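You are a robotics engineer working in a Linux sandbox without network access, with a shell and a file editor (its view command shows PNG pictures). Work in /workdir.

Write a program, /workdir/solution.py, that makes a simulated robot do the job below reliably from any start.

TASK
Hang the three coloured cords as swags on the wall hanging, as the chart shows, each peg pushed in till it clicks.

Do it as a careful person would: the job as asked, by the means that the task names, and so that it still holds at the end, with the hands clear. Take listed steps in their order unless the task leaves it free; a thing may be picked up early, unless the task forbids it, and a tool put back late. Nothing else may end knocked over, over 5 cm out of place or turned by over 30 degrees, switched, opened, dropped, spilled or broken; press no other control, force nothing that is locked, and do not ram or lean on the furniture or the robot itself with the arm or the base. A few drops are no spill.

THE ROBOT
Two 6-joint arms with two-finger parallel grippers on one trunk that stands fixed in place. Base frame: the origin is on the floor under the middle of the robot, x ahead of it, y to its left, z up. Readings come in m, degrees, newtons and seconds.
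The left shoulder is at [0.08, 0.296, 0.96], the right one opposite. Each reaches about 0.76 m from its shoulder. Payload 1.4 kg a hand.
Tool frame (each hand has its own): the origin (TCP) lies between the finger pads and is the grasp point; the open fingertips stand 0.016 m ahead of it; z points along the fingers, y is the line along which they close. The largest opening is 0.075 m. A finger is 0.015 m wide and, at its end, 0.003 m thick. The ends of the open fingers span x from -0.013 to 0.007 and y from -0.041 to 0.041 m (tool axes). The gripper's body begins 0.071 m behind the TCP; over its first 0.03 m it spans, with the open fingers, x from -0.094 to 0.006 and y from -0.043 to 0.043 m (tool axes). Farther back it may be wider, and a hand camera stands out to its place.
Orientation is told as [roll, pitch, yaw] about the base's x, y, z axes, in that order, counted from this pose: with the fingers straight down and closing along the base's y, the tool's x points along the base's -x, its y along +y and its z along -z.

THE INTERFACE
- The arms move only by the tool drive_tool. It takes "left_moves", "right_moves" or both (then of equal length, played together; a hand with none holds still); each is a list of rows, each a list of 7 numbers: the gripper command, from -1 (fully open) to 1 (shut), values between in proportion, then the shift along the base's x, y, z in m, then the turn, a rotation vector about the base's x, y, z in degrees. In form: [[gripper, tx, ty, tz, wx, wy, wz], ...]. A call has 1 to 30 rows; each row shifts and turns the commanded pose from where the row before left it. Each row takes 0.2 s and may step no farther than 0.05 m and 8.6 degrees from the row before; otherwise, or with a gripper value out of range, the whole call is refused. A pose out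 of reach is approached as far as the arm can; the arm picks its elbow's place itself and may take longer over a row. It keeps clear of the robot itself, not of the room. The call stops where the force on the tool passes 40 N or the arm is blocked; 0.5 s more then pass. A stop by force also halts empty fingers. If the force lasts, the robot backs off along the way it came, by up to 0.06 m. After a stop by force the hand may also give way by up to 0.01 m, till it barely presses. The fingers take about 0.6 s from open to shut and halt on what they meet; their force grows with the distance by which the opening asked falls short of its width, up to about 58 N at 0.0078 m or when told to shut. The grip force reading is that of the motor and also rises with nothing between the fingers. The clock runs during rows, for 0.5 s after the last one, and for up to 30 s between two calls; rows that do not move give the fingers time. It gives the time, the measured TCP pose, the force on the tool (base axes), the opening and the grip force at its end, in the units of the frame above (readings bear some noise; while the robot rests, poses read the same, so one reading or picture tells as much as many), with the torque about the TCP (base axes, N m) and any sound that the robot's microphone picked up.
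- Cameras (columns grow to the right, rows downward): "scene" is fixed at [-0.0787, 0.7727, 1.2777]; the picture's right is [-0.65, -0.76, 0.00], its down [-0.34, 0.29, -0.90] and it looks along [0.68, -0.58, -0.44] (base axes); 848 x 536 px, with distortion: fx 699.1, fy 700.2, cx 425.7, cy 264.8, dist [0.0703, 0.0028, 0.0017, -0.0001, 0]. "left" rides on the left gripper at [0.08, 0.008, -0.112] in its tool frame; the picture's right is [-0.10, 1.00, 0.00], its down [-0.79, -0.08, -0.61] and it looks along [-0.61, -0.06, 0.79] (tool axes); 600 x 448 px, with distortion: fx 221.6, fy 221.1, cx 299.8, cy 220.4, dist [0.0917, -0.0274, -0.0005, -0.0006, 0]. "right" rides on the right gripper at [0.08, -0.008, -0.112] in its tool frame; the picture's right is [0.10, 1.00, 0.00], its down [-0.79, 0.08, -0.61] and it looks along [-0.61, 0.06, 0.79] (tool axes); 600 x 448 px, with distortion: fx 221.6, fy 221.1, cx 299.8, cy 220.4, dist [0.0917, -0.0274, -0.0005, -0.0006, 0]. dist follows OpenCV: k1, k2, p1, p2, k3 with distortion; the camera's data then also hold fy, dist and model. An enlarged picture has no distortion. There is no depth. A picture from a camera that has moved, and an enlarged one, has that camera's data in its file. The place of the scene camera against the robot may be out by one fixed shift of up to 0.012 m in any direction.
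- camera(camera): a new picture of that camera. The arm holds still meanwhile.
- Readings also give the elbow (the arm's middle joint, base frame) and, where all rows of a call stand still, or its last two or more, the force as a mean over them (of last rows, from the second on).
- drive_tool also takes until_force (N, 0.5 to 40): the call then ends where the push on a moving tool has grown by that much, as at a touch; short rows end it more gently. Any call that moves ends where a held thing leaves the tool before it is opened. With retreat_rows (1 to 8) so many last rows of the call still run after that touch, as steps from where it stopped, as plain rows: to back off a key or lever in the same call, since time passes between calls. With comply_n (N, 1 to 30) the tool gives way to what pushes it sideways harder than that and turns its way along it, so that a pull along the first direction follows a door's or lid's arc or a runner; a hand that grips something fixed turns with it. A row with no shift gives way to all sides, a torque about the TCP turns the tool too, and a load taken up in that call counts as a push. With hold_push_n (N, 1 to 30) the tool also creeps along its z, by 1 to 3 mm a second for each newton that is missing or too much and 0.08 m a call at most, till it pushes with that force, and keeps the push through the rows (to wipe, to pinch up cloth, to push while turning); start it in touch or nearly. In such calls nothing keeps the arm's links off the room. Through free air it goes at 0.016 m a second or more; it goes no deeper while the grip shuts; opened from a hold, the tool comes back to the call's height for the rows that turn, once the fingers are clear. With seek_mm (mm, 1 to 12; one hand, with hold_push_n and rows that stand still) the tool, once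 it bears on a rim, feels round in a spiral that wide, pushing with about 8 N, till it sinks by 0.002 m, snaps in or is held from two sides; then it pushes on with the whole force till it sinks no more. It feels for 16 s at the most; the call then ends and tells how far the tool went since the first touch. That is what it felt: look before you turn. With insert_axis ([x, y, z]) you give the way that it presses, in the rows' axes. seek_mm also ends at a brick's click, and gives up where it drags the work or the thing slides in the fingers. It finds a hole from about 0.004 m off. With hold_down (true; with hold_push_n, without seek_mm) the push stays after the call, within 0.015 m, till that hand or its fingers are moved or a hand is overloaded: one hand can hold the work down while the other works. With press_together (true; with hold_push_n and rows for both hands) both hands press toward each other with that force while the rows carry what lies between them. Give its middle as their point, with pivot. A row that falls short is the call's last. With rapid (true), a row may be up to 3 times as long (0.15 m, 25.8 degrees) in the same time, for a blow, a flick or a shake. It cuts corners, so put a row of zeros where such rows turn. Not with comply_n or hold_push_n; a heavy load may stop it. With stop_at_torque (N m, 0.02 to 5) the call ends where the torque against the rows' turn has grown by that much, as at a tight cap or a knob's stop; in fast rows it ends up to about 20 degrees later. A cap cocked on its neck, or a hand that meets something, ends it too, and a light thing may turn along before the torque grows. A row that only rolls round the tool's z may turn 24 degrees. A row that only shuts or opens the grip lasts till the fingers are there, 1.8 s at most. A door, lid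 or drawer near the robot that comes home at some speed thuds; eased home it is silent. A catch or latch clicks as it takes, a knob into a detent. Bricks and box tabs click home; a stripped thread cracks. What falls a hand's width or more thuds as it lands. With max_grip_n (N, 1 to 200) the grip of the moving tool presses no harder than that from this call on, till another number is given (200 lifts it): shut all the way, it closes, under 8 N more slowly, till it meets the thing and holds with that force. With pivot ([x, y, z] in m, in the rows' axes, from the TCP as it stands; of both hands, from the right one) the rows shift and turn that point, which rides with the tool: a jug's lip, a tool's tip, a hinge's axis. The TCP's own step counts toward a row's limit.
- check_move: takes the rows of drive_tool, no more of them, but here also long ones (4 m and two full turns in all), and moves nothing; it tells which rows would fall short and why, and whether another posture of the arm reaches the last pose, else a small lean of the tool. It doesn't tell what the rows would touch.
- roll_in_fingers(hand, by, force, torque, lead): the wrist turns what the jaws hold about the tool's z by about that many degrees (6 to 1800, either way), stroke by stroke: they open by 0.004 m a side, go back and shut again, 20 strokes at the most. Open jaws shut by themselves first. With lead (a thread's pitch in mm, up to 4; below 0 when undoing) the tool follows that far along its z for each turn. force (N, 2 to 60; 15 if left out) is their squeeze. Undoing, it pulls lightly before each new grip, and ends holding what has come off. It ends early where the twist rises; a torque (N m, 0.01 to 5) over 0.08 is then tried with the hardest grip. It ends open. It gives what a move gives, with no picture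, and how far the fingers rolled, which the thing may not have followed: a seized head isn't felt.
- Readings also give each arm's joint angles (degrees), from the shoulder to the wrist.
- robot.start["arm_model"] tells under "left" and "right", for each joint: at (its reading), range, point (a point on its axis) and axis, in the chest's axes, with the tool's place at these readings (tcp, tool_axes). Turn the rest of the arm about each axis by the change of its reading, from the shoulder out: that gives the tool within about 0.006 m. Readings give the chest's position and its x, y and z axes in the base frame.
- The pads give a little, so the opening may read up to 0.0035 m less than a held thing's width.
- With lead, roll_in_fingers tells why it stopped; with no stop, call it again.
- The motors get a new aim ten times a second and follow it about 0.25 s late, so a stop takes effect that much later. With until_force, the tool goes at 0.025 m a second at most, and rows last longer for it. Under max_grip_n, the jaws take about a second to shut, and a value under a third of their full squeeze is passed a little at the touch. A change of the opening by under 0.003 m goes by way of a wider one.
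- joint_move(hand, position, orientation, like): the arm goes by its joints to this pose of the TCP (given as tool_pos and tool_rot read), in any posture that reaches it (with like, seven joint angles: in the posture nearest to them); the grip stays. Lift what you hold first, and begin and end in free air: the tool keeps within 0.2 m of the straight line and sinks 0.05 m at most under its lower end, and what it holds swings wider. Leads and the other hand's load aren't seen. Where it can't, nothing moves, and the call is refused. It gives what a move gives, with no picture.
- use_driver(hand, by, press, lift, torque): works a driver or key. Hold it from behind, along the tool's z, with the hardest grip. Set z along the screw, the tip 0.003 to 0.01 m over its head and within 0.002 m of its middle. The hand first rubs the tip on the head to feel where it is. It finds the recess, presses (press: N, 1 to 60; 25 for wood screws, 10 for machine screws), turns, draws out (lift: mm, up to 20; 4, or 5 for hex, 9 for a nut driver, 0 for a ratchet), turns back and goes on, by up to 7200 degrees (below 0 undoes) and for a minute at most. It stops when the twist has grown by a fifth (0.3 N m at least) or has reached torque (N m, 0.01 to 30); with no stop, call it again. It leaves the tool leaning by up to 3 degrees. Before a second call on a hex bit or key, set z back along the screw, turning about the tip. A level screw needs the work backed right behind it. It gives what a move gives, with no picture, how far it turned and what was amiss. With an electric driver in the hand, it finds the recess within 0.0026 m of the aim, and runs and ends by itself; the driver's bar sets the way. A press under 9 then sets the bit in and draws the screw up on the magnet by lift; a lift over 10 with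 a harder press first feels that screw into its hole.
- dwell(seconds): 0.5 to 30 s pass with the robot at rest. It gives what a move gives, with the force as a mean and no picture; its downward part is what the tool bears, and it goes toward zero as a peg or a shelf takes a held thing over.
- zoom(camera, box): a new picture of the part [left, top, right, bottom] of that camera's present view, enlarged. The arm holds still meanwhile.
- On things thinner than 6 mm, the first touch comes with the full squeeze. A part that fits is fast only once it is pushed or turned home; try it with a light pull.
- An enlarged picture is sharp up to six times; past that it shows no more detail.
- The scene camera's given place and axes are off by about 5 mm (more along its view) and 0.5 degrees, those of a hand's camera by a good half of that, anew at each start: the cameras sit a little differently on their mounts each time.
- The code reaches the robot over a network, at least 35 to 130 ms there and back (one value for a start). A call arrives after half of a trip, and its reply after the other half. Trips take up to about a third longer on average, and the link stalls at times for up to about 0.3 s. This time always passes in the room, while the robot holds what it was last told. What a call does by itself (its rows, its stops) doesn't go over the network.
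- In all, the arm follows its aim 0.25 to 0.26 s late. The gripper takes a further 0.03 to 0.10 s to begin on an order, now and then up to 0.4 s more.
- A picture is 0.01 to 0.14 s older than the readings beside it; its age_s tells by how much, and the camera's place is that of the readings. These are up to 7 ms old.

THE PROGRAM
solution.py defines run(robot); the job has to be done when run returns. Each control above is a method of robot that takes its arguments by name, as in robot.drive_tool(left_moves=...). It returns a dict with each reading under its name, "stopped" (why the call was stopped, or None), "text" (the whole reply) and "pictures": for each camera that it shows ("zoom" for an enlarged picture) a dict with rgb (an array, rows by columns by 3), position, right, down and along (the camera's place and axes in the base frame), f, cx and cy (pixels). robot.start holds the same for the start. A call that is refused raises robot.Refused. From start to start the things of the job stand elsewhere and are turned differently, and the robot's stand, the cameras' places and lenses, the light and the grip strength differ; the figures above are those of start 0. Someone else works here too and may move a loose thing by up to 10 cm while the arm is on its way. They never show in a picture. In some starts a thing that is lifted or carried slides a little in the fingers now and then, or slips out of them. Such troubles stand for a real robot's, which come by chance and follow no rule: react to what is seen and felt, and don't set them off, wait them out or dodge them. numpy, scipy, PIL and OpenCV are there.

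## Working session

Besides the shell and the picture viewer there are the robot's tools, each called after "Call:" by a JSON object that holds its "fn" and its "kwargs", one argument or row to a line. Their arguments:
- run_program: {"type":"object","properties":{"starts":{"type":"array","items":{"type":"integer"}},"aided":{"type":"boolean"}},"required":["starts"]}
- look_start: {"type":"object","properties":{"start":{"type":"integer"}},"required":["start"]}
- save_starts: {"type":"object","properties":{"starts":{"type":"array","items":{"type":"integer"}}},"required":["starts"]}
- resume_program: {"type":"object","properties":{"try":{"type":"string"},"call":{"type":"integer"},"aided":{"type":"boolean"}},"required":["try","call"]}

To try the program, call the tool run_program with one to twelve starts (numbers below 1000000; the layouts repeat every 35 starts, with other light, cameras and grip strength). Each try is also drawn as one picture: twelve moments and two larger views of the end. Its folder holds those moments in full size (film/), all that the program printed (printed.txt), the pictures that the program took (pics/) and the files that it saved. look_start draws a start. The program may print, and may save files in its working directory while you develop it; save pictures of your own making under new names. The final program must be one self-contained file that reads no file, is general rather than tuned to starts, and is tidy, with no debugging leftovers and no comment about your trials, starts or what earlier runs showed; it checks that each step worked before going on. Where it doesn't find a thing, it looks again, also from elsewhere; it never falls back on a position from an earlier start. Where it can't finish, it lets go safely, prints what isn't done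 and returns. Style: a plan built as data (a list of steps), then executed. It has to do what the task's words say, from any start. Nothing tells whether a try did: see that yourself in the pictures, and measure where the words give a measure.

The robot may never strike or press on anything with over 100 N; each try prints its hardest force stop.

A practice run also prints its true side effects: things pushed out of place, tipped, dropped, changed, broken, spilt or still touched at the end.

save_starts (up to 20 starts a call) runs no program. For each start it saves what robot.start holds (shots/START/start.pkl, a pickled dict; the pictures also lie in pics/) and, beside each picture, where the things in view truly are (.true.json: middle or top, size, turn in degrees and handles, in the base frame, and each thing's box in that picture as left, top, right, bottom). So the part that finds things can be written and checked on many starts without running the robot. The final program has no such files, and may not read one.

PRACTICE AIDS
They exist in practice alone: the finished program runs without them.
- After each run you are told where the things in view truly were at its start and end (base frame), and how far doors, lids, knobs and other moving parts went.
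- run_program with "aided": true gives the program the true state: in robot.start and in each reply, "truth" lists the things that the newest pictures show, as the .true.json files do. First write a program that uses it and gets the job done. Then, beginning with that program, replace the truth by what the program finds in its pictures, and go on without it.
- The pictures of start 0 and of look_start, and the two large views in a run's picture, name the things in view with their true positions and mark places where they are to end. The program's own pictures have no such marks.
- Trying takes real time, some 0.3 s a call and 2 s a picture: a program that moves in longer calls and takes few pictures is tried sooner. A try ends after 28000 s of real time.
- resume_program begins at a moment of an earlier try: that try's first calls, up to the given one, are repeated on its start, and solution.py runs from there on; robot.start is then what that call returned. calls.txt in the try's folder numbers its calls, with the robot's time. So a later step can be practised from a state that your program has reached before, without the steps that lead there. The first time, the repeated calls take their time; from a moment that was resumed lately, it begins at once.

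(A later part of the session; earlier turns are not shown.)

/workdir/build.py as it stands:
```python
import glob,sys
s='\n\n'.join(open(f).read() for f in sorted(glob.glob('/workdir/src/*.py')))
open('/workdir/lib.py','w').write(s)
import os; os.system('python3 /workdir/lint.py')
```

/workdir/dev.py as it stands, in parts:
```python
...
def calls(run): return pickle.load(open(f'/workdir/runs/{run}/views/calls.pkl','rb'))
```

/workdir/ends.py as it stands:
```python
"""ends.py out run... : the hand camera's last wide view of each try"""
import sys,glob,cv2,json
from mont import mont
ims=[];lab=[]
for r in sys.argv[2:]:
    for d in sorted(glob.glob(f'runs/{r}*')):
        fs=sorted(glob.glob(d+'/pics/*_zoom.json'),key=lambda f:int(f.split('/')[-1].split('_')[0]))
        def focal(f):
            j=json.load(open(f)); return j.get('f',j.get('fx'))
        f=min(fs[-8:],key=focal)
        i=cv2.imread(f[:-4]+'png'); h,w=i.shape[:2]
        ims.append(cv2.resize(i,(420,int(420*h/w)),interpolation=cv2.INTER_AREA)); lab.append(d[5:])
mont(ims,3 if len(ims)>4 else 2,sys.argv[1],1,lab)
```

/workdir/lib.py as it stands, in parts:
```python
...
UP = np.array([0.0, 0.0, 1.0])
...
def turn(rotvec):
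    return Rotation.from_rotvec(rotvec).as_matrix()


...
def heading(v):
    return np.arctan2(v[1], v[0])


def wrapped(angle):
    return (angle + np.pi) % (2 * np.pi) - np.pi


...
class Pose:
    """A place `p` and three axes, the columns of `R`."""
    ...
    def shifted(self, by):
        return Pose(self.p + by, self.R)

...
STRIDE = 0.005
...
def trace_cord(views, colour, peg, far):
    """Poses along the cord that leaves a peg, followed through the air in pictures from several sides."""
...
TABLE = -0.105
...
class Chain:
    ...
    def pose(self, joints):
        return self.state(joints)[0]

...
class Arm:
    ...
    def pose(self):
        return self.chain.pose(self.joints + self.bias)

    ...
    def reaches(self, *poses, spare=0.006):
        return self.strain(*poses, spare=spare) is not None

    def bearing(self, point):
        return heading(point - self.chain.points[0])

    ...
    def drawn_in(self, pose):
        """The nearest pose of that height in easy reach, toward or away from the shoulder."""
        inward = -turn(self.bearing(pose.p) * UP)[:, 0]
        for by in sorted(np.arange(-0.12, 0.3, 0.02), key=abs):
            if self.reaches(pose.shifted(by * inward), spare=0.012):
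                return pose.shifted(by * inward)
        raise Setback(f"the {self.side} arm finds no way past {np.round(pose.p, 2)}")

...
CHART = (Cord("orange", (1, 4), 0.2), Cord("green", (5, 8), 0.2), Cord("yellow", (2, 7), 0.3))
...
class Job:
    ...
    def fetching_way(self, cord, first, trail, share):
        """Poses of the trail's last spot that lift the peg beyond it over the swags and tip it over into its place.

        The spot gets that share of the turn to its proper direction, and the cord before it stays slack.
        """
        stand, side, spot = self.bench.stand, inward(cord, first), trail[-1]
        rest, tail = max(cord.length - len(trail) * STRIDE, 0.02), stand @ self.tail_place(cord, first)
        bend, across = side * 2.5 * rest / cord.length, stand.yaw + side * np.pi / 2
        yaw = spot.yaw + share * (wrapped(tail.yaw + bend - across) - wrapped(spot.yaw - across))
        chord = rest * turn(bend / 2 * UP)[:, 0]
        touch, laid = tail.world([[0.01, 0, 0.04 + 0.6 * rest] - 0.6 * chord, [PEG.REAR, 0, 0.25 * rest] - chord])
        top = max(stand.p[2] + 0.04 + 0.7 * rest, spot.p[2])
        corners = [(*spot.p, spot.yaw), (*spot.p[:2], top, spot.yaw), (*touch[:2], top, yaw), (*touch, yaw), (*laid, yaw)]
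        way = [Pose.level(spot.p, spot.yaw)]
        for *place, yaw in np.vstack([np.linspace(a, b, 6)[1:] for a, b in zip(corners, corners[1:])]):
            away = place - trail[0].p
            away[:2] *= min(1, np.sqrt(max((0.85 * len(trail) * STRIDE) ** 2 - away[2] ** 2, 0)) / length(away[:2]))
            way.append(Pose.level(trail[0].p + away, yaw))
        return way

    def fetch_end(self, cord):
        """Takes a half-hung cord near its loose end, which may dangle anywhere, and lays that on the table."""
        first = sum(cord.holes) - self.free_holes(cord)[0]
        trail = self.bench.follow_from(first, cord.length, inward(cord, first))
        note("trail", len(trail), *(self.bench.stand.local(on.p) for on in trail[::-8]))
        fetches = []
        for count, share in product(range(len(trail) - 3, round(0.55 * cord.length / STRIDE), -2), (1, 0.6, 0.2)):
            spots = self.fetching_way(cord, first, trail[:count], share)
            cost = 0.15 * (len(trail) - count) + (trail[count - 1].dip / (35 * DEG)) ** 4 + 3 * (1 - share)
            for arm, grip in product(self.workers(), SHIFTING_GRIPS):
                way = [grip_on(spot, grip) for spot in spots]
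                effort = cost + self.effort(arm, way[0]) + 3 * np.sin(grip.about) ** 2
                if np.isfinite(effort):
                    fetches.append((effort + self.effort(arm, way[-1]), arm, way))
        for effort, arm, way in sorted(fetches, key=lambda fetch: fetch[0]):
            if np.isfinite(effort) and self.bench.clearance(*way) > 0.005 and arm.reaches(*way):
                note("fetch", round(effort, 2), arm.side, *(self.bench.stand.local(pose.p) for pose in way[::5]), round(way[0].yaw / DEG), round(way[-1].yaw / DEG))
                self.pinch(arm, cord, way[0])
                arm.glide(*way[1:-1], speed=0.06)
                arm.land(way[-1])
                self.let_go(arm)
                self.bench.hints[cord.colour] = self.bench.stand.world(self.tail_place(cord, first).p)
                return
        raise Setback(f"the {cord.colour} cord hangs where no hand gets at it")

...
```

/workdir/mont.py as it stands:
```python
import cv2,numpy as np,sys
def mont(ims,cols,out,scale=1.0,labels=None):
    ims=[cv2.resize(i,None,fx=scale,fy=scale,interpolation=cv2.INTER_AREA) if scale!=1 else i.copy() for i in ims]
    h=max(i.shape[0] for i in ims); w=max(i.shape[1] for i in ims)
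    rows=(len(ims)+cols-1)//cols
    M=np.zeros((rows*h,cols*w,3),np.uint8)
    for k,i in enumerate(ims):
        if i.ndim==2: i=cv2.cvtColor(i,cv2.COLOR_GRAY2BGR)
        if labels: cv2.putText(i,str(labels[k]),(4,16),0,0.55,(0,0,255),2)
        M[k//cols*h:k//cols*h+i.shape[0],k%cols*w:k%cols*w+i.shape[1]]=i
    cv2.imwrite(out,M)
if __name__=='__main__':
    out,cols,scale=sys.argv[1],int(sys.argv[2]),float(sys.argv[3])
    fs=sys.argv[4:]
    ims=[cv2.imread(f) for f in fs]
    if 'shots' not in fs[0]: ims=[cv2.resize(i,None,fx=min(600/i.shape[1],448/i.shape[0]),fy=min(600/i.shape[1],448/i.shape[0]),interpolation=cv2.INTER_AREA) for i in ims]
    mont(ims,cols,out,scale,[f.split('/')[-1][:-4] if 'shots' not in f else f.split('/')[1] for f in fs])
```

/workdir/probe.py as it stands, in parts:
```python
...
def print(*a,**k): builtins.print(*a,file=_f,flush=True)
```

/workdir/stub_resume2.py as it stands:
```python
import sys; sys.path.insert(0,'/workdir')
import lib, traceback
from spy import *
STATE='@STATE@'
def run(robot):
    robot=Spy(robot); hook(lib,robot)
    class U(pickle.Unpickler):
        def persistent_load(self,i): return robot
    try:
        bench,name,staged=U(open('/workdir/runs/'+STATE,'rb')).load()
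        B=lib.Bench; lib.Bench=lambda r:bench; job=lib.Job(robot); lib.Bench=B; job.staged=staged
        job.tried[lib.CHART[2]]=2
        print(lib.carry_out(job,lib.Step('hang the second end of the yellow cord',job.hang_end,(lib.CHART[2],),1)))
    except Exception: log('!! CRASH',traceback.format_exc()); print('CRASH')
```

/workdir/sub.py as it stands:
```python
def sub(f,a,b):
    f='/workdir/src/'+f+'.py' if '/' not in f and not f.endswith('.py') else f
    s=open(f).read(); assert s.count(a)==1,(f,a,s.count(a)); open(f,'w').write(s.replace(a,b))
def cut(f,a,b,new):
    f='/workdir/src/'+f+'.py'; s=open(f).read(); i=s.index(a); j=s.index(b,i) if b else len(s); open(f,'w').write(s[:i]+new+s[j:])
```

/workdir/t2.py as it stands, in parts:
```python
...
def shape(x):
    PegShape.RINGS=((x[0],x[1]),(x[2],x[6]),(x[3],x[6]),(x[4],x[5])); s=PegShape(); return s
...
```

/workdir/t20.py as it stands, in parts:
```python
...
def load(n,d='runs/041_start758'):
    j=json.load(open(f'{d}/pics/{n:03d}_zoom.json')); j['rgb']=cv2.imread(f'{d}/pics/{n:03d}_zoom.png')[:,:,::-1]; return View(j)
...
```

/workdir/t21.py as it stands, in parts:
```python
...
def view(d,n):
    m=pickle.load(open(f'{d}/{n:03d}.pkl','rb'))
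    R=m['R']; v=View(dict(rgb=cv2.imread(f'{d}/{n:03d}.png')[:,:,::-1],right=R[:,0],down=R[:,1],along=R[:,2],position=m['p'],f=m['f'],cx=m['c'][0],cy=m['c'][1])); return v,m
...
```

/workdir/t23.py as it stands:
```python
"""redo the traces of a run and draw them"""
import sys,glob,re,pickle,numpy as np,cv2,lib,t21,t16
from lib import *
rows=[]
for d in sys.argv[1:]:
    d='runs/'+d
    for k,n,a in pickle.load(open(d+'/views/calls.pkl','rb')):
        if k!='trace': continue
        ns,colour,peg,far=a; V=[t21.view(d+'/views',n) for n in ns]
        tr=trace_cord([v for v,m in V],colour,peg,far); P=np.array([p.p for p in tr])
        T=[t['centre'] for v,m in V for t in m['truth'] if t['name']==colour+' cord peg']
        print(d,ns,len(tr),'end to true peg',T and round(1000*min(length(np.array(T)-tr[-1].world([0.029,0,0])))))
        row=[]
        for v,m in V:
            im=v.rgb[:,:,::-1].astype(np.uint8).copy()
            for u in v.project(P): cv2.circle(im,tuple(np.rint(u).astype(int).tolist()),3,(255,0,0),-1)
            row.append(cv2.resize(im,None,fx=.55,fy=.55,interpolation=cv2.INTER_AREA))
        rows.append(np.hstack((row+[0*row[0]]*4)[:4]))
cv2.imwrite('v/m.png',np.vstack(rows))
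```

```bash
cd /workdir && python3 - <<'E'
from sub import *
sub('g_arm','''        """The nearest pose of that height in easy reach, toward or away from the shoulder."""
        inward = -turn(self.bearing(pose.p) * UP)[:, 0]
        for by in sorted(np.arange(-0.12, 0.3, 0.02), key=abs):
            if self.reaches(pose.shifted(by * inward), spare=0.012):
                return pose.shifted(by * inward)
''','''        """The nearest pose of that height in easy reach, toward or away from the shoulder and turned if need be."""
        inward = -turn(self.bearing(pose.p) * UP)[:, 0]
        askew = wrapped(self.bearing(pose.p) + np.pi / 2 - heading(pose.R[:, 1]))
        for share, by in product((0, 0.3, 0.6), sorted(np.arange(-0.12, 0.3, 0.02), key=abs)):
            easier = Pose(pose.p + by * inward, turn(share * askew * UP) @ pose.R)
            if self.reaches(easier, spare=0.012):
                return easier
''')
sub('i_job','(0.85 * len(trail) * STRIDE)','(0.78 * len(trail) * STRIDE)')
sub('stub_resume2.py','(lib.CHART[2],),1)','(lib.CHART[2],),4)')
E
python3 build.py; grep "===== hang the second end of the yellow" runs/044_start7{14,23,32}/log.txt; n=$(grep "===== hang the second end of the yellow" runs/044_start723/log.txt | awk '{print $NF}'); sed "s#@STATE@#044_start723/state_$n.pkl#" stub_resume2.py > solution.py
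```

```text
runs/044_start714/log.txt:===== hang the second end of the yellow cord 260
runs/044_start723/log.txt:===== hang the second end of the yellow cord 262
runs/044_start732/log.txt:===== hang the second end of the yellow cord 240
```

Call:
{"fn": "resume_program", "kwargs": {
  "try": "044_start723",
  "call": 262,
  "aided": true
}}

```text
start 723: the program ran to its end; ended at 539 s after 68 calls; force stops 0; side effects: none; picture: runs/045_start723/film.png
truly, at the start (base frame, m): orange swag cord middle [0.523, 0.273, 0.725]; orange cord peg middle [0.585, 0.326, 0.73], turned -80.0 degrees; orange cord peg middle [0.6, 0.244, 0.73], turned -80.0 degrees; green swag cord middle [0.607, -0.338, 0.725]; green cord peg middle [0.687, -0.323, 0.73], turned -110.0 degrees; green cord peg middle [0.658, -0.402, 0.73], turned -110.0 degrees; yellow swag cord middle [0.469, -0.236, 0.731]; yellow cord peg middle [0.576, -0.196, 0.73], turned -126.0 degrees; yellow cord peg middle [0.495, -0.305, 0.73], turned -126.0 degrees; brown kit mailer left inner wall middle [0.455, -0.643, 0.721], turned to 0.0 degrees (shut 90.0, open 0.0); brown kit mailer left front ear middle [0.373, -0.716, 0.721], turned to -0.0 degrees (shut 90.0, open 0.0); brown kit mailer left wall top middle [0.455, -0.675, 0.721], turned to 0.0 degrees (shut 90.0, open 0.0); bead tin middle [0.535, -0.56, 0.73], turned -90.0 degrees; brown kit mailer left outer wall middle [0.455, -0.707, 0.721], turned to -0.0 degrees (shut 90.0, open 0.0)
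truly, at the end (base frame, m): orange swag cord middle [0.394, 0.046, 0.813]; orange cord peg middle [0.457, 0.114, 0.825], turned -90.0 degrees; orange cord peg middle [0.457, -0.018, 0.825], turned -90.0 degrees; green swag cord middle [0.394, -0.127, 0.813]; green cord peg middle [0.457, -0.062, 0.825], turned -90.0 degrees; green cord peg middle [0.457, -0.194, 0.825], turned -90.0 degrees; yellow swag cord middle [0.398, -0.051, 0.821]; yellow cord peg middle [0.457, 0.07, 0.825], turned -90.0 degrees; yellow cord peg middle [0.457, -0.15, 0.825], turned -90.0 degrees; swag chart middle [0.721, 0.034, 0.822], turned -75.0 degrees
truly, parts that move: brown kit mailer left inner wall turns from 90 (shut) to 0 (open) degrees: 0 at the start, 0 to 0 on the way, 0 at the end; brown kit mailer left front ear turns from 90 (shut) to 0 (open) degrees: -0 at the start, -0 to -0 on the way, -0 at the end; brown kit mailer left wall top turns from 90 (shut) to 0 (open) degrees: 0 at the start, 0 to 0 on the way, 0 at the end; brown kit mailer left outer wall turns from 90 (shut) to 0 (open) degrees: -0 at the start, -0 to -0 on the way, -0 at the end; brown kit mailer left lid wing turns from 90 (shut) to 0 (open) degrees: 0 at the start, 0 to 0 on the way, 0 at the end; brown kit mailer left back ear turns from 90 (shut) to 0 (open) degrees: 0 at the start, 0 to 0 on the way, 0 at the end
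True
```

```bash
cd /workdir && d=$(ls runs | tail -1); grep -E " way | shift |fetch|short|pinch|!!|trail" runs/$d/log.txt | cut -c1-190 | head -14; python3 t23.py $d; sed "s#@STATE@#044_start732/state_240.pkl#" stub_resume2.py > solution.py
```

```text
   8 437s trail 38 [-176.5, -93.9, -104.2] [-147.9, -108.2, -80.3] [-118.7, -117.1, -54.7] [-87.4, -118.3, -30.1] [-55.8, -110.5, -7.9]
   8 437s fetch 2.36 right [-158.0, -104.0, -85.6] [-52.3, -113.0, 136.5] [-56.3, -104.7, 136.5] [-129.1, -59.3, 29.5] [-154.8, -119.8, -54.3] -51 -113
   12 450s pinch 0.0038 [-1.6, -0.8, 5.2]
   28 488s way 0.03 right 2 [-141.2, 4.5, -93.5] 44 40
   !! 64 drive_tool ['heard: snap']
runs/045_start723 [2, 4, 6, 8] 53 end to true peg 25
```

Call:
{"fn": "resume_program", "kwargs": {
  "try": "044_start732",
  "call": 240,
  "aided": true
}}

```text
start 732: the program ran to its end; ended at 498 s after 89 calls; force stops 0; side effects: none; picture: runs/046_start732/film.png
truly, at the start (base frame, m): orange swag cord middle [0.336, 0.423, 0.725]; orange cord peg middle [0.417, 0.433, 0.73], turned -114.0 degrees; orange cord peg middle [0.383, 0.356, 0.73], turned -114.0 degrees; green swag cord middle [0.525, -0.234, 0.725]; green cord peg middle [0.601, -0.204, 0.73], turned -99.0 degrees; green cord peg middle [0.587, -0.287, 0.73], turned -99.0 degrees; yellow swag cord middle [0.334, -0.252, 0.724]; yellow cord peg middle [0.374, -0.148, 0.73], turned -59.0 degrees; yellow cord peg middle [0.444, -0.265, 0.73], turned -59.0 degrees; brown kit mailer left front ear middle [0.373, -0.616, 0.721], turned to -0.0 degrees (shut 90.0, open 0.0); brown kit mailer left inner wall middle [0.455, -0.543, 0.721], turned to 0.0 degrees (shut 90.0, open 0.0); brown kit mailer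 left wall top middle [0.455, -0.575, 0.721], turned to 0.0 degrees (shut 90.0, open 0.0); brown kit mailer left outer wall middle [0.455, -0.607, 0.721], turned to -0.0 degrees (shut 90.0, open 0.0); bead tin middle [0.535, -0.46, 0.73], turned -90.0 degrees; brown kit mailer front wall middle [0.372, -0.73, 0.721], turned to 0.0 degrees (shut 90.0, open 0.0); brown kit mailer middle [0.455, -0.73, 0.721], turned -90.0 degrees
truly, at the end (base frame, m): orange swag cord middle [0.393, 0.15, 0.814]; orange cord peg middle [0.457, 0.214, 0.825], turned -90.0 degrees; orange cord peg middle [0.457, 0.082, 0.825], turned -90.0 degrees; green swag cord middle [0.398, -0.03, 0.806]; green cord peg middle [0.457, 0.038, 0.825], turned -90.0 degrees; green cord peg middle [0.457, -0.094, 0.825], turned -90.0 degrees; yellow swag cord middle [0.33, -0.042, 0.733]; yellow cord peg middle [0.29, -0.031, 0.581], turned 16.0 degrees; yellow cord peg middle [0.457, -0.05, 0.825], turned -90.0 degrees
truly, parts that move: brown kit mailer left front ear turns from 90 (shut) to 0 (open) degrees: -0 at the start, -0 to -0 on the way, -0 at the end; brown kit mailer left inner wall turns from 90 (shut) to 0 (open) degrees: 0 at the start, 0 to 0 on the way, 0 at the end; brown kit mailer left wall top turns from 90 (shut) to 0 (open) degrees: 0 at the start, 0 to 0 on the way, 0 at the end; brown kit mailer left outer wall turns from 90 (shut) to 0 (open) degrees: -0 at the start, -0 to -0 on the way, -0 at the end; brown kit mailer front wall turns from 90 (shut) to 0 (open) degrees: 0 at the start, 0 to 0 on the way, 0 at the end; brown kit mailer left lid wing turns from 90 (shut) to 0 (open) degrees: 0 at the start, 0 to 0 on the way, 0 at the end; brown kit mailer left back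 ear turns from 90 (shut) to 0 (open) degrees: 0 at the start, 0 to 0 on the way, 0 at the end
hang the second end of the yellow cord: the yellow cord hangs where no hand gets at it
hang the second end of the yellow cord: no loose yellow peg is to be seen
hang the second end of the yellow cord: no loose yellow peg is to be seen
hang the second end of the yellow cord: the yellow cord hangs where no hand gets at it
False
```

```bash
cd /workdir && d=$(ls runs | tail -1); grep -E " way | shift |fetch|short|pinch|!!|trail" runs/$d/log.txt | cut -c1-190 | head -14; python3 t23.py $d
```

```text
   8 354s trail 37 [-176.0, -97.1, -103.8] [-148.8, -102.5, -75.4] [-117.5, -107.0, -50.8] [-84.9, -111.1, -28.2] [-50.8, -111.4, -7.8]
   !! PRINT 8 hang the second end of the yellow cord: the yellow cord hangs where no hand gets at it
   !! PRINT 45 hang the second end of the yellow cord: no loose yellow peg is to be seen
   !! PRINT 81 hang the second end of the yellow cord: no loose yellow peg is to be seen
   89 498s trail 37 [-175.3, -97.3, -104.6] [-148.3, -102.2, -75.8] [-117.6, -107.3, -50.7] [-84.5, -111.3, -28.8] [-50.8, -111.4, -8.0]
   !! PRINT 89 hang the second end of the yellow cord: the yellow cord hangs where no hand gets at it
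runs/046_start732 [2, 4, 6, 8] 60 end to true peg 24
runs/046_start732 [83, 85, 87, 89] 60 end to true peg 14
```

```bash
cd /workdir && python3 - <<'E'
from sub import *
sub('i_job','top = max(stand.p[2] + 0.04 + 0.7 * rest, spot.p[2])','top = spot.p[2] + 0.055 + 0.8 * rest')
sub('i_job','range(len(trail) - 3, round(0.55 * cord.length / STRIDE), -2)','range(len(trail) - 2, round(0.45 * cord.length / STRIDE), -2)')
E
python3 build.py; cat > t24.py <<'E'
import sys,pickle,lib,t16,t21,numpy as np,time
from lib import *
np.set_printoptions(precision=3,suppress=True,linewidth=200)
class Done(Exception): pass
def stop(*a): raise Done
for st,d in (('044_start732/state_240','046_start732'),('044_start723/state_262','045_start723'),('044_start714/state_260','044_start714'),('040_start731/state_338','042_start731')):
    j,_=t16.load(f'runs/{st}.pkl'); d='runs/'+d
    ns,colour,peg,far=[a for k,n,a in pickle.load(open(d+'/views/calls.pkl','rb')) if k=='trace'][0]
    tr=trace_cord([t21.view(d+'/views',n)[0] for n in ns],colour,peg,far)
    j.bench.follow_from=lambda *a:list(takewhile(lambda s:s.p[2]>j.bench.stand.p[2]+TABLE,tr)); j.pinch=stop
    lib.note=lambda *a:a[0]=='fetch' and print(*a); t=time.time()
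    try: j.fetch_end(CHART[2])
    except (Done,Setback) as e: print(e,round(time.time()-t))
E
python3 t24.py
```

```text
fetch 3.62 right [-0.147 -0.103 -0.073] [-0.096 -0.107  0.098] [-0.097 -0.088  0.098] [-0.127 -0.073  0.041] [-0.137 -0.136 -0.049] -31 -101
 5
fetch 2.25 right [-0.155 -0.106 -0.083] [-0.133 -0.108  0.076] [-0.126 -0.064  0.076] [-0.129 -0.063  0.032] [-0.151 -0.124 -0.053] -53 -110
 7
fetch 2.09 right [-0.165 -0.104 -0.08 ] [-0.146 -0.106  0.071] [-0.131 -0.061  0.071] [-0.131 -0.061  0.028] [-0.158 -0.12  -0.054] -49 -114
 9
fetch 2.34 left [-0.101 -0.045 -0.014] [-0.1   -0.042  0.089] [-0.125  0.023  0.089] [-0.125  0.023 -0.009] [-0.172  0.057 -0.07 ] 138 121
 27
```

```bash
cd /workdir && cp stub_fault2.py solution.py
```

```text
(no output)
```

Call:
{"fn": "run_program", "kwargs": {
  "starts": [732,714,703,718,724,727],
  "aided": true
}}

```text
start 732: the program ran to its end; ended at 627 s after 396 calls; force stops 0; side effects: none; picture: runs/047_start732/film.png
truly, at the start (base frame, m): orange swag cord middle [0.336, 0.423, 0.725]; orange cord peg middle [0.417, 0.433, 0.73], turned -114.0 degrees; orange cord peg middle [0.383, 0.356, 0.73], turned -114.0 degrees; green swag cord middle [0.525, -0.234, 0.725]; green cord peg middle [0.601, -0.204, 0.73], turned -99.0 degrees; green cord peg middle [0.587, -0.287, 0.73], turned -99.0 degrees; yellow swag cord middle [0.334, -0.252, 0.724]; yellow cord peg middle [0.374, -0.148, 0.73], turned -59.0 degrees; yellow cord peg middle [0.444, -0.265, 0.73], turned -59.0 degrees; brown kit mailer left front ear middle [0.373, -0.616, 0.721], turned to -0.0 degrees (shut 90.0, open 0.0); brown kit mailer left inner wall middle [0.455, -0.543, 0.721], turned to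 0.0 degrees (shut 90.0, open 0.0); brown kit mailer left wall top middle [0.455, -0.575, 0.721], turned to 0.0 degrees (shut 90.0, open 0.0); brown kit mailer left outer wall middle [0.455, -0.607, 0.721], turned to -0.0 degrees (shut 90.0, open 0.0); bead tin middle [0.535, -0.46, 0.73], turned -90.0 degrees; brown kit mailer front wall middle [0.372, -0.73, 0.721], turned to 0.0 degrees (shut 90.0, open 0.0); brown kit mailer middle [0.455, -0.73, 0.721], turned -90.0 degrees
truly, at the end (base frame, m): orange swag cord middle [0.394, 0.15, 0.812]; orange cord peg middle [0.457, 0.214, 0.825], turned -90.0 degrees; orange cord peg middle [0.457, 0.082, 0.825], turned -90.0 degrees; green swag cord middle [0.394, -0.029, 0.81]; green cord peg middle [0.457, 0.038, 0.825], turned -90.0 degrees; green cord peg middle [0.456, -0.094, 0.825], turned -90.0 degrees; yellow swag cord middle [0.385, 0.06, 0.812]; yellow cord peg middle [0.457, 0.17, 0.825], turned -89.0 degrees; yellow cord peg middle [0.457, -0.05, 0.825], turned -91.0 degrees; brown kit mailer left front ear middle [0.373, -0.616, 0.721], turned to -0.0 degrees (shut 90.0, open 0.0); brown kit mailer left inner wall middle [0.455, -0.543, 0.721], turned to 0.0 degrees (shut 90.0, open 0.0); brown kit mailer left wall top middle [0.455, -0.575, 0.721], turned to 0.0 degrees (shut 90.0, open 0.0); brown kit mailer left outer wall middle [0.455, -0.607, 0.721], turned to -0.0 degrees (shut 90.0, open 0.0); bead tin middle [0.535, -0.46, 0.73], turned -90.0 degrees; brown kit mailer front wall middle [0.372, -0.73, 0.721], turned to 0.0 degrees (shut 90.0, open 0.0); brown kit mailer left back ear middle [0.537, -0.616, 0.721], turned to 0.0 degrees (shut 90.0, open 0.0)
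truly, parts that move: brown kit mailer left front ear turns from 90 (shut) to 0 (open) degrees: -0 at the start, -0 to -0 on the way, -0 at the end; brown kit mailer left inner wall turns from 90 (shut) to 0 (open) degrees: 0 at the start, 0 to 0 on the way, 0 at the end; brown kit mailer left wall top turns from 90 (shut) to 0 (open) degrees: 0 at the start, 0 to 0 on the way, 0 at the end; brown kit mailer left outer wall turns from 90 (shut) to 0 (open) degrees: -0 at the start, -0 to -0 on the way, -0 at the end; brown kit mailer front wall turns from 90 (shut) to 0 (open) degrees: 0 at the start, 0 to 0 on the way, 0 at the end; brown kit mailer left back ear turns from 90 (shut) to 0 (open) degrees: 0 at the start, 0 to 0 on the way, 0 at the end; brown kit mailer left lid wing turns from 90 (shut) to 0 (open) degrees: 0 at the start, 0 to 0 on the way, 0 at the end
hang the second end of the orange cord: slip 3 0.86
hang the second end of the green cord: slip 3 0.79
hang the second end of the yellow cord: no loose yellow peg is to be seen
hang the second end of the yellow cord: no loose yellow peg is to be seen
hang the second end of the yellow cord: the fingers did not get the yellow cord
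All three swags hang, and every peg has clicked.

start 714: the program ran to its end; ended at 762 s after 431 calls; force stops 0; side effects: none; picture: runs/047_start714/film.png
truly, at the start (base frame, m): orange swag cord middle [0.408, 0.587, 0.725]; orange cord peg middle [0.487, 0.605, 0.73], turned -108.0 degrees; orange cord peg middle [0.461, 0.525, 0.73], turned -108.0 degrees; green swag cord middle [0.557, -0.09, 0.725]; green cord peg middle [0.622, -0.14, 0.73], turned -97.0 degrees; yellow swag cord middle [0.287, -0.042, 0.719]; yellow cord peg middle [0.345, 0.052, 0.73], turned -70.0 degrees; yellow cord peg middle [0.392, -0.076, 0.73], turned -70.0 degrees; brown kit mailer left front ear middle [0.373, -0.466, 0.721], turned to -0.0 degrees (shut 90.0, open 0.0); brown kit mailer left inner wall middle [0.455, -0.393, 0.721], turned to 0.0 degrees (shut 90.0, open 0.0); brown kit mailer left wall top middle [0.455, -0.425, 0.721], turned to 0.0 degrees (shut 90.0, open 0.0); brown kit mailer left outer wall middle [0.455, -0.457, 0.721], turned to -0.0 degrees (shut 90.0, open 0.0); brown kit mailer front wall middle [0.372, -0.58, 0.721], turned to 0.0 degrees (shut 90.0, open 0.0); bead tin middle [0.535, -0.31, 0.73], turned -90.0 degrees; brown kit mailer left back ear middle [0.537, -0.466, 0.721], turned to 0.0 degrees (shut 90.0, open 0.0); brown kit mailer middle [0.455, -0.58, 0.721], turned -90.0 degrees
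truly, at the end (base frame, m): orange swag cord middle [0.394, 0.3, 0.812]; orange cord peg middle [0.457, 0.364, 0.825], turned -90.0 degrees; orange cord peg middle [0.457, 0.232, 0.825], turned -90.0 degrees; green swag cord middle [0.394, 0.122, 0.81]; green cord peg middle [0.456, 0.188, 0.825], turned -90.0 degrees; green cord peg middle [0.457, 0.056, 0.825], turned -91.0 degrees; yellow swag cord middle [0.385, 0.207, 0.813]; yellow cord peg middle [0.457, 0.32, 0.825], turned -90.0 degrees; yellow cord peg middle [0.456, 0.1, 0.825], turned -90.0 degrees; brown kit mailer left front ear middle [0.373, -0.466, 0.721], turned to -0.0 degrees (shut 90.0, open 0.0); brown kit mailer front wall middle [0.372, -0.58, 0.721], turned to 0.0 degrees (shut 90.0, open 0.0); brown kit mailer left outer wall middle [0.455, -0.457, 0.721], turned to -0.0 degrees (shut 90.0, open 0.0); brown kit mailer left wall top middle [0.455, -0.425, 0.721], turned to 0.0 degrees (shut 90.0, open 0.0); brown kit mailer left inner wall middle [0.455, -0.393, 0.721], turned to 0.0 degrees (shut 90.0, open 0.0); brown kit mailer middle [0.455, -0.58, 0.721], turned -90.0 degrees; brown kit mailer right front ear middle [0.373, -0.694, 0.721], turned to -0.0 degrees (shut 90.0, open 0.0)
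truly, parts that move: brown kit mailer left front ear turns from 90 (shut) to 0 (open) degrees: -0 at the start, -0 to -0 on the way, -0 at the end; brown kit mailer left inner wall turns from 90 (shut) to 0 (open) degrees: 0 at the start, 0 to 0 on the way, 0 at the end; brown kit mailer left wall top turns from 90 (shut) to 0 (open) degrees: 0 at the start, 0 to 0 on the way, 0 at the end; brown kit mailer left outer wall turns from 90 (shut) to 0 (open) degrees: -0 at the start, -0 to -0 on the way, -0 at the end; brown kit mailer front wall turns from 90 (shut) to 0 (open) degrees: 0 at the start, 0 to 0 on the way, 0 at the end; brown kit mailer left back ear turns from 90 (shut) to 0 (open) degrees: 0 at the start, 0 to 0 on the way, 0 at the end; brown kit mailer right front ear turns from 90 (shut) to 0 (open) degrees: -0 at the start, -0 to -0 on the way, -0 at the end; brown kit mailer left lid wing turns from 90 (shut) to 0 (open) degrees: 0 at the start, 0 to 0 on the way, 0 at the end
hang the first end of the orange cord: slip 2 0.93
hang the second end of the green cord: slip 3 0.82
hang the second end of the yellow cord: no loose yellow peg is to be seen
hang the second end of the yellow cord: no loose yellow peg is to be seen
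hang the second end of the yellow cord: the left arm fell short of [0.4  0.14 0.75]
hang the second end of the yellow cord: the left arm fell short of [0.4  0.14 0.75]
All three swags hang, and every peg has clicked.

start 703: the program ran to its end; ended at 692 s after 420 calls; force stops 0; side effects: none; picture: runs/047_start703/film.png
truly, at the start (base frame, m): orange swag cord middle [0.515, 0.31, 0.731]; orange cord peg middle [0.592, 0.335, 0.73], turned -102.0 degrees; orange cord peg middle [0.574, 0.253, 0.73], turned -102.0 degrees; green swag cord middle [0.543, -0.207, 0.725]; green cord peg middle [0.612, -0.163, 0.73], turned -88.0 degrees; green cord peg middle [0.615, -0.247, 0.73], turned -88.0 degrees; yellow swag cord middle [0.35, -0.253, 0.724]; yellow cord peg middle [0.461, -0.252, 0.73], turned -127.0 degrees; yellow cord peg middle [0.379, -0.361, 0.73], turned -127.0 degrees; brown kit mailer left front ear middle [0.373, -0.616, 0.721], turned to -0.0 degrees (shut 90.0, open 0.0); brown kit mailer left inner wall middle [0.455, -0.543, 0.721], turned to 0.0 degrees (shut 90.0, open 0.0); brown kit mailer left wall top middle [0.455, -0.575, 0.721], turned to 0.0 degrees (shut 90.0, open 0.0); brown kit mailer left outer wall middle [0.455, -0.607, 0.721], turned to -0.0 degrees (shut 90.0, open 0.0); bead tin middle [0.535, -0.46, 0.73], turned -90.0 degrees; brown kit mailer front wall middle [0.372, -0.73, 0.721], turned to 0.0 degrees (shut 90.0, open 0.0); brown kit mailer left back ear middle [0.537, -0.616, 0.721], turned to 0.0 degrees (shut 90.0, open 0.0)
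truly, at the end (base frame, m): orange swag cord middle [0.395, 0.148, 0.813]; orange cord peg middle [0.457, 0.214, 0.825], turned -89.0 degrees; orange cord peg middle [0.457, 0.082, 0.825], turned -90.0 degrees; green swag cord middle [0.394, -0.03, 0.81]; green cord peg middle [0.457, 0.038, 0.825], turned -90.0 degrees; green cord peg middle [0.456, -0.094, 0.825], turned -90.0 degrees; yellow swag cord middle [0.384, 0.058, 0.813]; yellow cord peg middle [0.457, 0.17, 0.825], turned -90.0 degrees; yellow cord peg middle [0.457, -0.05, 0.825], turned -90.0 degrees; brown kit mailer left front ear middle [0.373, -0.616, 0.721], turned to -0.0 degrees (shut 90.0, open 0.0); brown kit mailer left inner wall middle [0.455, -0.543, 0.721], turned to 0.0 degrees (shut 90.0, open 0.0); brown kit mailer left wall top middle [0.455, -0.575, 0.721], turned to 0.0 degrees (shut 90.0, open 0.0); brown kit mailer left outer wall middle [0.455, -0.607, 0.721], turned to -0.0 degrees (shut 90.0, open 0.0); bead tin middle [0.535, -0.46, 0.73], turned -90.0 degrees; brown kit mailer front wall middle [0.372, -0.73, 0.721], turned to 0.0 degrees (shut 90.0, open 0.0); brown kit mailer left back ear middle [0.537, -0.616, 0.721], turned to 0.0 degrees (shut 90.0, open 0.0)
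truly, parts that move: brown kit mailer left front ear turns from 90 (shut) to 0 (open) degrees: -0 at the start, -0 to -0 on the way, -0 at the end; brown kit mailer left inner wall turns from 90 (shut) to 0 (open) degrees: 0 at the start, 0 to 0 on the way, 0 at the end; brown kit mailer left wall top turns from 90 (shut) to 0 (open) degrees: 0 at the start, 0 to 0 on the way, 0 at the end; brown kit mailer left outer wall turns from 90 (shut) to 0 (open) degrees: -0 at the start, -0 to -0 on the way, -0 at the end; brown kit mailer front wall turns from 90 (shut) to 0 (open) degrees: 0 at the start, 0 to 0 on the way, 0 at the end; brown kit mailer left back ear turns from 90 (shut) to 0 (open) degrees: 0 at the start, 0 to 0 on the way, 0 at the end; brown kit mailer left lid wing turns from 90 (shut) to 0 (open) degrees: 0 at the start, 0 to 0 on the way, 0 at the end
hang the first end of the orange cord: slip 2 0.73
hang the second end of the green cord: slip 3 0.83
hang the second end of the yellow cord: no loose yellow peg is to be seen
hang the second end of the yellow cord: no loose yellow peg is to be seen
hang the second end of the yellow cord: the right arm fell short of [ 0.36 -0.02  0.74]
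hang the second end of the yellow cord: the right arm fell short of [ 0.36 -0.02  0.75]
All three swags hang, and every peg has clicked.

start 718: the program ran to its end; ended at 854 s after 503 calls; force stops 0; side effects: none; picture: runs/047_start718/film.png
truly, at the start (base frame, m): orange swag cord middle [0.386, 0.464, 0.725]; orange cord peg middle [0.42, 0.538, 0.73], turned -56.0 degrees; orange cord peg middle [0.468, 0.468, 0.73], turned -56.0 degrees; green swag cord middle [0.592, -0.112, 0.725]; green cord peg middle [0.667, -0.08, 0.73], turned -98.0 degrees; green cord peg middle [0.655, -0.163, 0.73], turned -98.0 degrees; yellow swag cord middle [0.326, -0.213, 0.724]; yellow cord peg middle [0.384, -0.119, 0.73], turned -69.0 degrees; yellow cord peg middle [0.432, -0.246, 0.73], turned -69.0 degrees; brown kit mailer left front ear middle [0.373, -0.516, 0.721], turned to -0.0 degrees (shut 90.0, open 0.0); brown kit mailer left inner wall middle [0.455, -0.443, 0.721], turned to 0.0 degrees (shut 90.0, open 0.0); brown kit mailer left wall top middle [0.455, -0.475, 0.721], turned to 0.0 degrees (shut 90.0, open 0.0); brown kit mailer left outer wall middle [0.455, -0.507, 0.721], turned to -0.0 degrees (shut 90.0, open 0.0); brown kit mailer front wall middle [0.372, -0.63, 0.721], turned to 0.0 degrees (shut 90.0, open 0.0); bead tin middle [0.535, -0.36, 0.73], turned -90.0 degrees; brown kit mailer left back ear middle [0.537, -0.516, 0.721], turned to 0.0 degrees (shut 90.0, open 0.0)
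truly, at the end (base frame, m): orange swag cord middle [0.396, 0.25, 0.808]; orange cord peg middle [0.457, 0.314, 0.825], turned -90.0 degrees; orange cord peg middle [0.457, 0.182, 0.825], turned -90.0 degrees; green swag cord middle [0.395, 0.074, 0.81]; green cord peg middle [0.457, 0.138, 0.825], turned -90.0 degrees; green cord peg middle [0.457, 0.006, 0.825], turned -90.0 degrees; yellow swag cord middle [0.385, 0.159, 0.808]; yellow cord peg middle [0.457, 0.27, 0.825], turned -91.0 degrees; yellow cord peg middle [0.457, 0.05, 0.825], turned -90.0 degrees; brown kit mailer left front ear middle [0.373, -0.516, 0.721], turned to -0.0 degrees (shut 90.0, open 0.0); brown kit mailer left wall top middle [0.455, -0.475, 0.721], turned to 0.0 degrees (shut 90.0, open 0.0); brown kit mailer left outer wall middle [0.455, -0.507, 0.721], turned to -0.0 degrees (shut 90.0, open 0.0); brown kit mailer front wall middle [0.372, -0.63, 0.721], turned to 0.0 degrees (shut 90.0, open 0.0); brown kit mailer left inner wall middle [0.455, -0.443, 0.721], turned to 0.0 degrees (shut 90.0, open 0.0); brown kit mailer middle [0.455, -0.63, 0.721], turned -90.0 degrees; brown kit mailer left back ear middle [0.537, -0.516, 0.721], turned to 0.0 degrees (shut 90.0, open 0.0)
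truly, parts that move: brown kit mailer left front ear turns from 90 (shut) to 0 (open) degrees: -0 at the start, -0 to -0 on the way, -0 at the end; brown kit mailer left inner wall turns from 90 (shut) to 0 (open) degrees: 0 at the start, 0 to 0 on the way, 0 at the end; brown kit mailer left wall top turns from 90 (shut) to 0 (open) degrees: 0 at the start, 0 to 0 on the way, 0 at the end; brown kit mailer left outer wall turns from 90 (shut) to 0 (open) degrees: -0 at the start, -0 to -0 on the way, -0 at the end; brown kit mailer front wall turns from 90 (shut) to 0 (open) degrees: 0 at the start, 0 to 0 on the way, 0 at the end; brown kit mailer left back ear turns from 90 (shut) to 0 (open) degrees: 0 at the start, 0 to 0 on the way, 0 at the end; brown kit mailer left lid wing turns from 90 (shut) to 0 (open) degrees: 0 at the start, 0 to 0 on the way, 0 at the end
hang the second end of the orange cord: slip 3 0.73
hang the first end of the green cord: slip 2 0.93
hang the first end of the yellow cord: slip 2 0.95
hang the second end of the yellow cord: no loose yellow peg is to be seen
hang the second end of the yellow cord: no loose yellow peg is to be seen
hang the second end of the yellow cord: no loose yellow peg is to be seen
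hang the second end of the yellow cord: no loose yellow peg is to be seen
All three swags hang, and every peg has clicked.

start 724: the program ran to its end; ended at 574 s after 371 calls; force stops 0; side effects: none; picture: runs/047_start724/film.png
truly, at the start (base frame, m): orange swag cord middle [0.453, 0.476, 0.725]; orange cord peg middle [0.499, 0.544, 0.73], turned -65.0 degrees; orange cord peg middle [0.535, 0.468, 0.73], turned -65.0 degrees; green swag cord middle [0.591, -0.177, 0.725]; green cord peg middle [0.656, -0.226, 0.73], turned -96.0 degrees; yellow swag cord middle [0.406, -0.141, 0.724]; yellow cord peg middle [0.506, -0.092, 0.73], turned -101.0 degrees; yellow cord peg middle [0.479, -0.225, 0.73], turned -101.0 degrees; brown kit mailer left front ear middle [0.423, -0.516, 0.721], turned to -0.0 degrees (shut 90.0, open 0.0); brown kit mailer left inner wall middle [0.505, -0.443, 0.721], turned to 0.0 degrees (shut 90.0, open 0.0); brown kit mailer left wall top middle [0.505, -0.475, 0.721], turned to 0.0 degrees (shut 90.0, open 0.0); brown kit mailer left outer wall middle [0.505, -0.507, 0.721], turned to -0.0 degrees (shut 90.0, open 0.0); brown kit mailer front wall middle [0.422, -0.63, 0.721], turned to 0.0 degrees (shut 90.0, open 0.0); bead tin middle [0.585, -0.36, 0.73], turned -90.0 degrees; brown kit mailer middle [0.505, -0.63, 0.721], turned -90.0 degrees; brown kit mailer left back ear middle [0.587, -0.516, 0.721], turned to 0.0 degrees (shut 90.0, open 0.0)
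truly, at the end (base frame, m): orange swag cord middle [0.444, 0.245, 0.811]; orange cord peg middle [0.507, 0.314, 0.825], turned -90.0 degrees; orange cord peg middle [0.507, 0.182, 0.825], turned -90.0 degrees; green swag cord middle [0.444, 0.073, 0.811]; green cord peg middle [0.507, 0.138, 0.825], turned -90.0 degrees; green cord peg middle [0.507, 0.006, 0.825], turned -90.0 degrees; yellow swag cord middle [0.435, 0.165, 0.814]; yellow cord peg middle [0.505, 0.27, 0.825], turned -90.0 degrees; yellow cord peg middle [0.507, 0.05, 0.825], turned -91.0 degrees; brown kit mailer left front ear middle [0.423, -0.516, 0.721], turned to -0.0 degrees (shut 90.0, open 0.0); brown kit mailer front wall middle [0.422, -0.63, 0.721], turned to 0.0 degrees (shut 90.0, open 0.0); brown kit mailer left wall top middle [0.505, -0.475, 0.721], turned to 0.0 degrees (shut 90.0, open 0.0); brown kit mailer left outer wall middle [0.505, -0.507, 0.721], turned to -0.0 degrees (shut 90.0, open 0.0); brown kit mailer left inner wall middle [0.505, -0.443, 0.721], turned to 0.0 degrees (shut 90.0, open 0.0); brown kit mailer middle [0.505, -0.63, 0.721], turned -90.0 degrees; brown kit mailer right front ear middle [0.423, -0.744, 0.721], turned to -0.0 degrees (shut 90.0, open 0.0)
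truly, parts that move: brown kit mailer left front ear turns from 90 (shut) to 0 (open) degrees: -0 at the start, -0 to -0 on the way, -0 at the end; brown kit mailer left inner wall turns from 90 (shut) to 0 (open) degrees: 0 at the start, 0 to 0 on the way, 0 at the end; brown kit mailer left wall top turns from 90 (shut) to 0 (open) degrees: 0 at the start, 0 to 0 on the way, 0 at the end; brown kit mailer left outer wall turns from 90 (shut) to 0 (open) degrees: -0 at the start, -0 to -0 on the way, -0 at the end; brown kit mailer front wall turns from 90 (shut) to 0 (open) degrees: 0 at the start, 0 to 0 on the way, 0 at the end; brown kit mailer left back ear turns from 90 (shut) to 0 (open) degrees: 0 at the start, 0 to 0 on the way, 0 at the end; brown kit mailer right front ear turns from 90 (shut) to 0 (open) degrees: -0 at the start, -0 to -0 on the way, -0 at the end; brown kit mailer left lid wing turns from 90 (shut) to 0 (open) degrees: 0 at the start, 0 to 0 on the way, 0 at the end
hang the first end of the orange cord: slip 2 0.84
hang the first end of the green cord: slip 2 0.77
hang the second end of the yellow cord: no loose yellow peg is to be seen
hang the second end of the yellow cord: no loose yellow peg is to be seen
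hang the second end of the yellow cord: the left arm fell short of [0.42 0.22 0.75]
All three swags hang, and every peg has clicked.

start 727: the program ran to its end; ended at 581 s after 378 calls; force stops 0; side effects: none; picture: runs/047_start727/film.png
truly, at the start (base frame, m): orange swag cord middle [0.435, 0.485, 0.725]; orange cord peg middle [0.493, 0.543, 0.73], turned -76.0 degrees; orange cord peg middle [0.514, 0.462, 0.73], turned -76.0 degrees; green swag cord middle [0.655, -0.023, 0.725]; green cord peg middle [0.718, 0.029, 0.73], turned -82.0 degrees; green cord peg middle [0.73, -0.054, 0.73], turned -82.0 degrees; yellow swag cord middle [0.428, -0.182, 0.724]; yellow cord peg middle [0.528, -0.134, 0.73], turned -102.0 degrees; yellow cord peg middle [0.5, -0.267, 0.73], turned -102.0 degrees; brown kit mailer left front ear middle [0.423, -0.516, 0.721], turned to -0.0 degrees (shut 90.0, open 0.0); brown kit mailer left inner wall middle [0.505, -0.443, 0.721], turned to 0.0 degrees (shut 90.0, open 0.0); brown kit mailer left wall top middle [0.505, -0.475, 0.721], turned to 0.0 degrees (shut 90.0, open 0.0); brown kit mailer left outer wall middle [0.505, -0.507, 0.721], turned to -0.0 degrees (shut 90.0, open 0.0); brown kit mailer front wall middle [0.422, -0.63, 0.721], turned to 0.0 degrees (shut 90.0, open 0.0); bead tin middle [0.585, -0.36, 0.73], turned -90.0 degrees; brown kit mailer middle [0.505, -0.63, 0.721], turned -90.0 degrees
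truly, at the end (base frame, m): orange swag cord middle [0.444, 0.244, 0.814]; orange cord peg middle [0.507, 0.314, 0.825], turned -89.0 degrees; orange cord peg middle [0.507, 0.182, 0.825], turned -90.0 degrees; green swag cord middle [0.444, 0.073, 0.812]; green cord peg middle [0.507, 0.006, 0.825], turned -90.0 degrees; yellow swag cord middle [0.434, 0.164, 0.815]; yellow cord peg middle [0.506, 0.27, 0.825], turned -90.0 degrees; yellow cord peg middle [0.507, 0.05, 0.825], turned -90.0 degrees; brown kit mailer left front ear middle [0.423, -0.516, 0.721], turned to -0.0 degrees (shut 90.0, open 0.0); brown kit mailer front wall middle [0.422, -0.63, 0.721], turned to 0.0 degrees (shut 90.0, open 0.0); brown kit mailer left wall top middle [0.505, -0.475, 0.721], turned to 0.0 degrees (shut 90.0, open 0.0); brown kit mailer left outer wall middle [0.505, -0.507, 0.721], turned to -0.0 degrees (shut 90.0, open 0.0); brown kit mailer left inner wall middle [0.505, -0.443, 0.721], turned to 0.0 degrees (shut 90.0, open 0.0); brown kit mailer middle [0.505, -0.63, 0.721], turned -90.0 degrees; brown kit mailer right front ear middle [0.423, -0.744, 0.721], turned to -0.0 degrees (shut 90.0, open 0.0)
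truly, parts that move: brown kit mailer left front ear turns from 90 (shut) to 0 (open) degrees: -0 at the start, -0 to -0 on the way, -0 at the end; brown kit mailer left inner wall turns from 90 (shut) to 0 (open) degrees: 0 at the start, 0 to 0 on the way, 0 at the end; brown kit mailer left wall top turns from 90 (shut) to 0 (open) degrees: 0 at the start, 0 to 0 on the way, 0 at the end; brown kit mailer left outer wall turns from 90 (shut) to 0 (open) degrees: -0 at the start, -0 to -0 on the way, -0 at the end; brown kit mailer front wall turns from 90 (shut) to 0 (open) degrees: 0 at the start, 0 to 0 on the way, 0 at the end; brown kit mailer right front ear turns from 90 (shut) to 0 (open) degrees: -0 at the start, -0 to -0 on the way, -0 at the end; brown kit mailer left back ear turns from 90 (shut) to 0 (open) degrees: 0 at the start, 0 to 0 on the way, 0 at the end; brown kit mailer left lid wing turns from 90 (shut) to 0 (open) degrees: 0 at the start, 0 to 0 on the way, 0 at the end
hang the first end of the orange cord: slip 2 0.71
hang the first end of the green cord: slip 2 0.93
hang the second end of the yellow cord: no loose yellow peg is to be seen
hang the second end of the yellow cord: no loose yellow peg is to be seen
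All three swags hang, and every peg has clicked.
```

```bash
cd /workdir && for s in 714 703 724; do grep -B8 "fell short" runs/047_start$s/log.txt | grep -E " way | shift |short \[|pinch|fetch" | sed -E 's/(short \[[^]]*\]) \[[^]]*\] \[[^]]*\]/\1/' | cut -c1-150; done; python3 ends.py v/ends.png 047 >/dev/null; python3 -c "
import cv2; im=cv2.imread('v/ends.png'); s=min(1,1200/im.shape[1]); cv2.imwrite('v/ends.png',cv2.resize(im,None,fx=s,fy=s,interpolation=cv2.INTER_AREA)); print(im.shape)"
```

```text
   347 580s fetch 3.35 left [-140.0, -104.4, -53.4] [-23.7, -110.3, 129.6] [-28.5, -115.8, 129.6] [-123.8, -81.1, 52.1] [-119.1, -140.8, -43.9] 170 10
   351 598s pinch 0.0043 [-0.1, 0.8, -0.2]
   361 623s way inf left 2 [-58.4, -65.2, -93.6] -2 40
   361 623s shift left 2 [-58.4, -65.2, -93.6] -2 [-100.0, 10.0, -94.5] 14 [0.0, 0.0, 0.0] 38 0
   364 634s short [26.3, -6.3, 24.4] [-0.2, 1.8, 7.3]
   368 640s way 1.89 left 2 [-57.6, -67.2, -93.2] -3 40
   371 647s short [26.4, -6.4, 24.6] [-0.5, -0.3, 6.8]
   324 507s pinch 0.0037 [1.7, 0.8, 0.6]
   340 532s way inf left 2 [-28.0, -68.7, -97.3] 11 40
   340 532s shift right 2 [-28.0, -68.7, -97.3] 11 [-100.0, 10.0, -94.5] 31 [-58.9, -2.6, 0.0] 47 20
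   342 548s short [20.7, 4.6, 20.7] [0.5, -2.8, 4.7]
   353 570s way inf left 2 [-27.3, -71.8, -92.5] 9 40
   353 570s shift right 2 [-27.3, -71.8, -92.5] 9 [-100.0, 10.0, -94.5] 31 [-59.0, 0.0, 0.0] 47 20
   356 583s short [18.8, 4.5, 18.9] [1.8, -1.3, 3.2]
   310 477s fetch 3.33 left [-137.8, 105.3, -60.4] [-50.5, 109.0, 118.6] [-53.6, 105.7, 118.6] [-124.5, 77.8, 49.1] [-122.5, 138.4, -45.2] 180 -106
   314 491s pinch 0.0036 [0.0, -0.4, 0.7]
   324 516s way 0.64 left 7 [-85.8, 65.3, -94.2] -5 40
   327 522s short [27.2, -3.3, 20.7] [1.3, -0.1, 3.8]
(624, 1260, 3)
```

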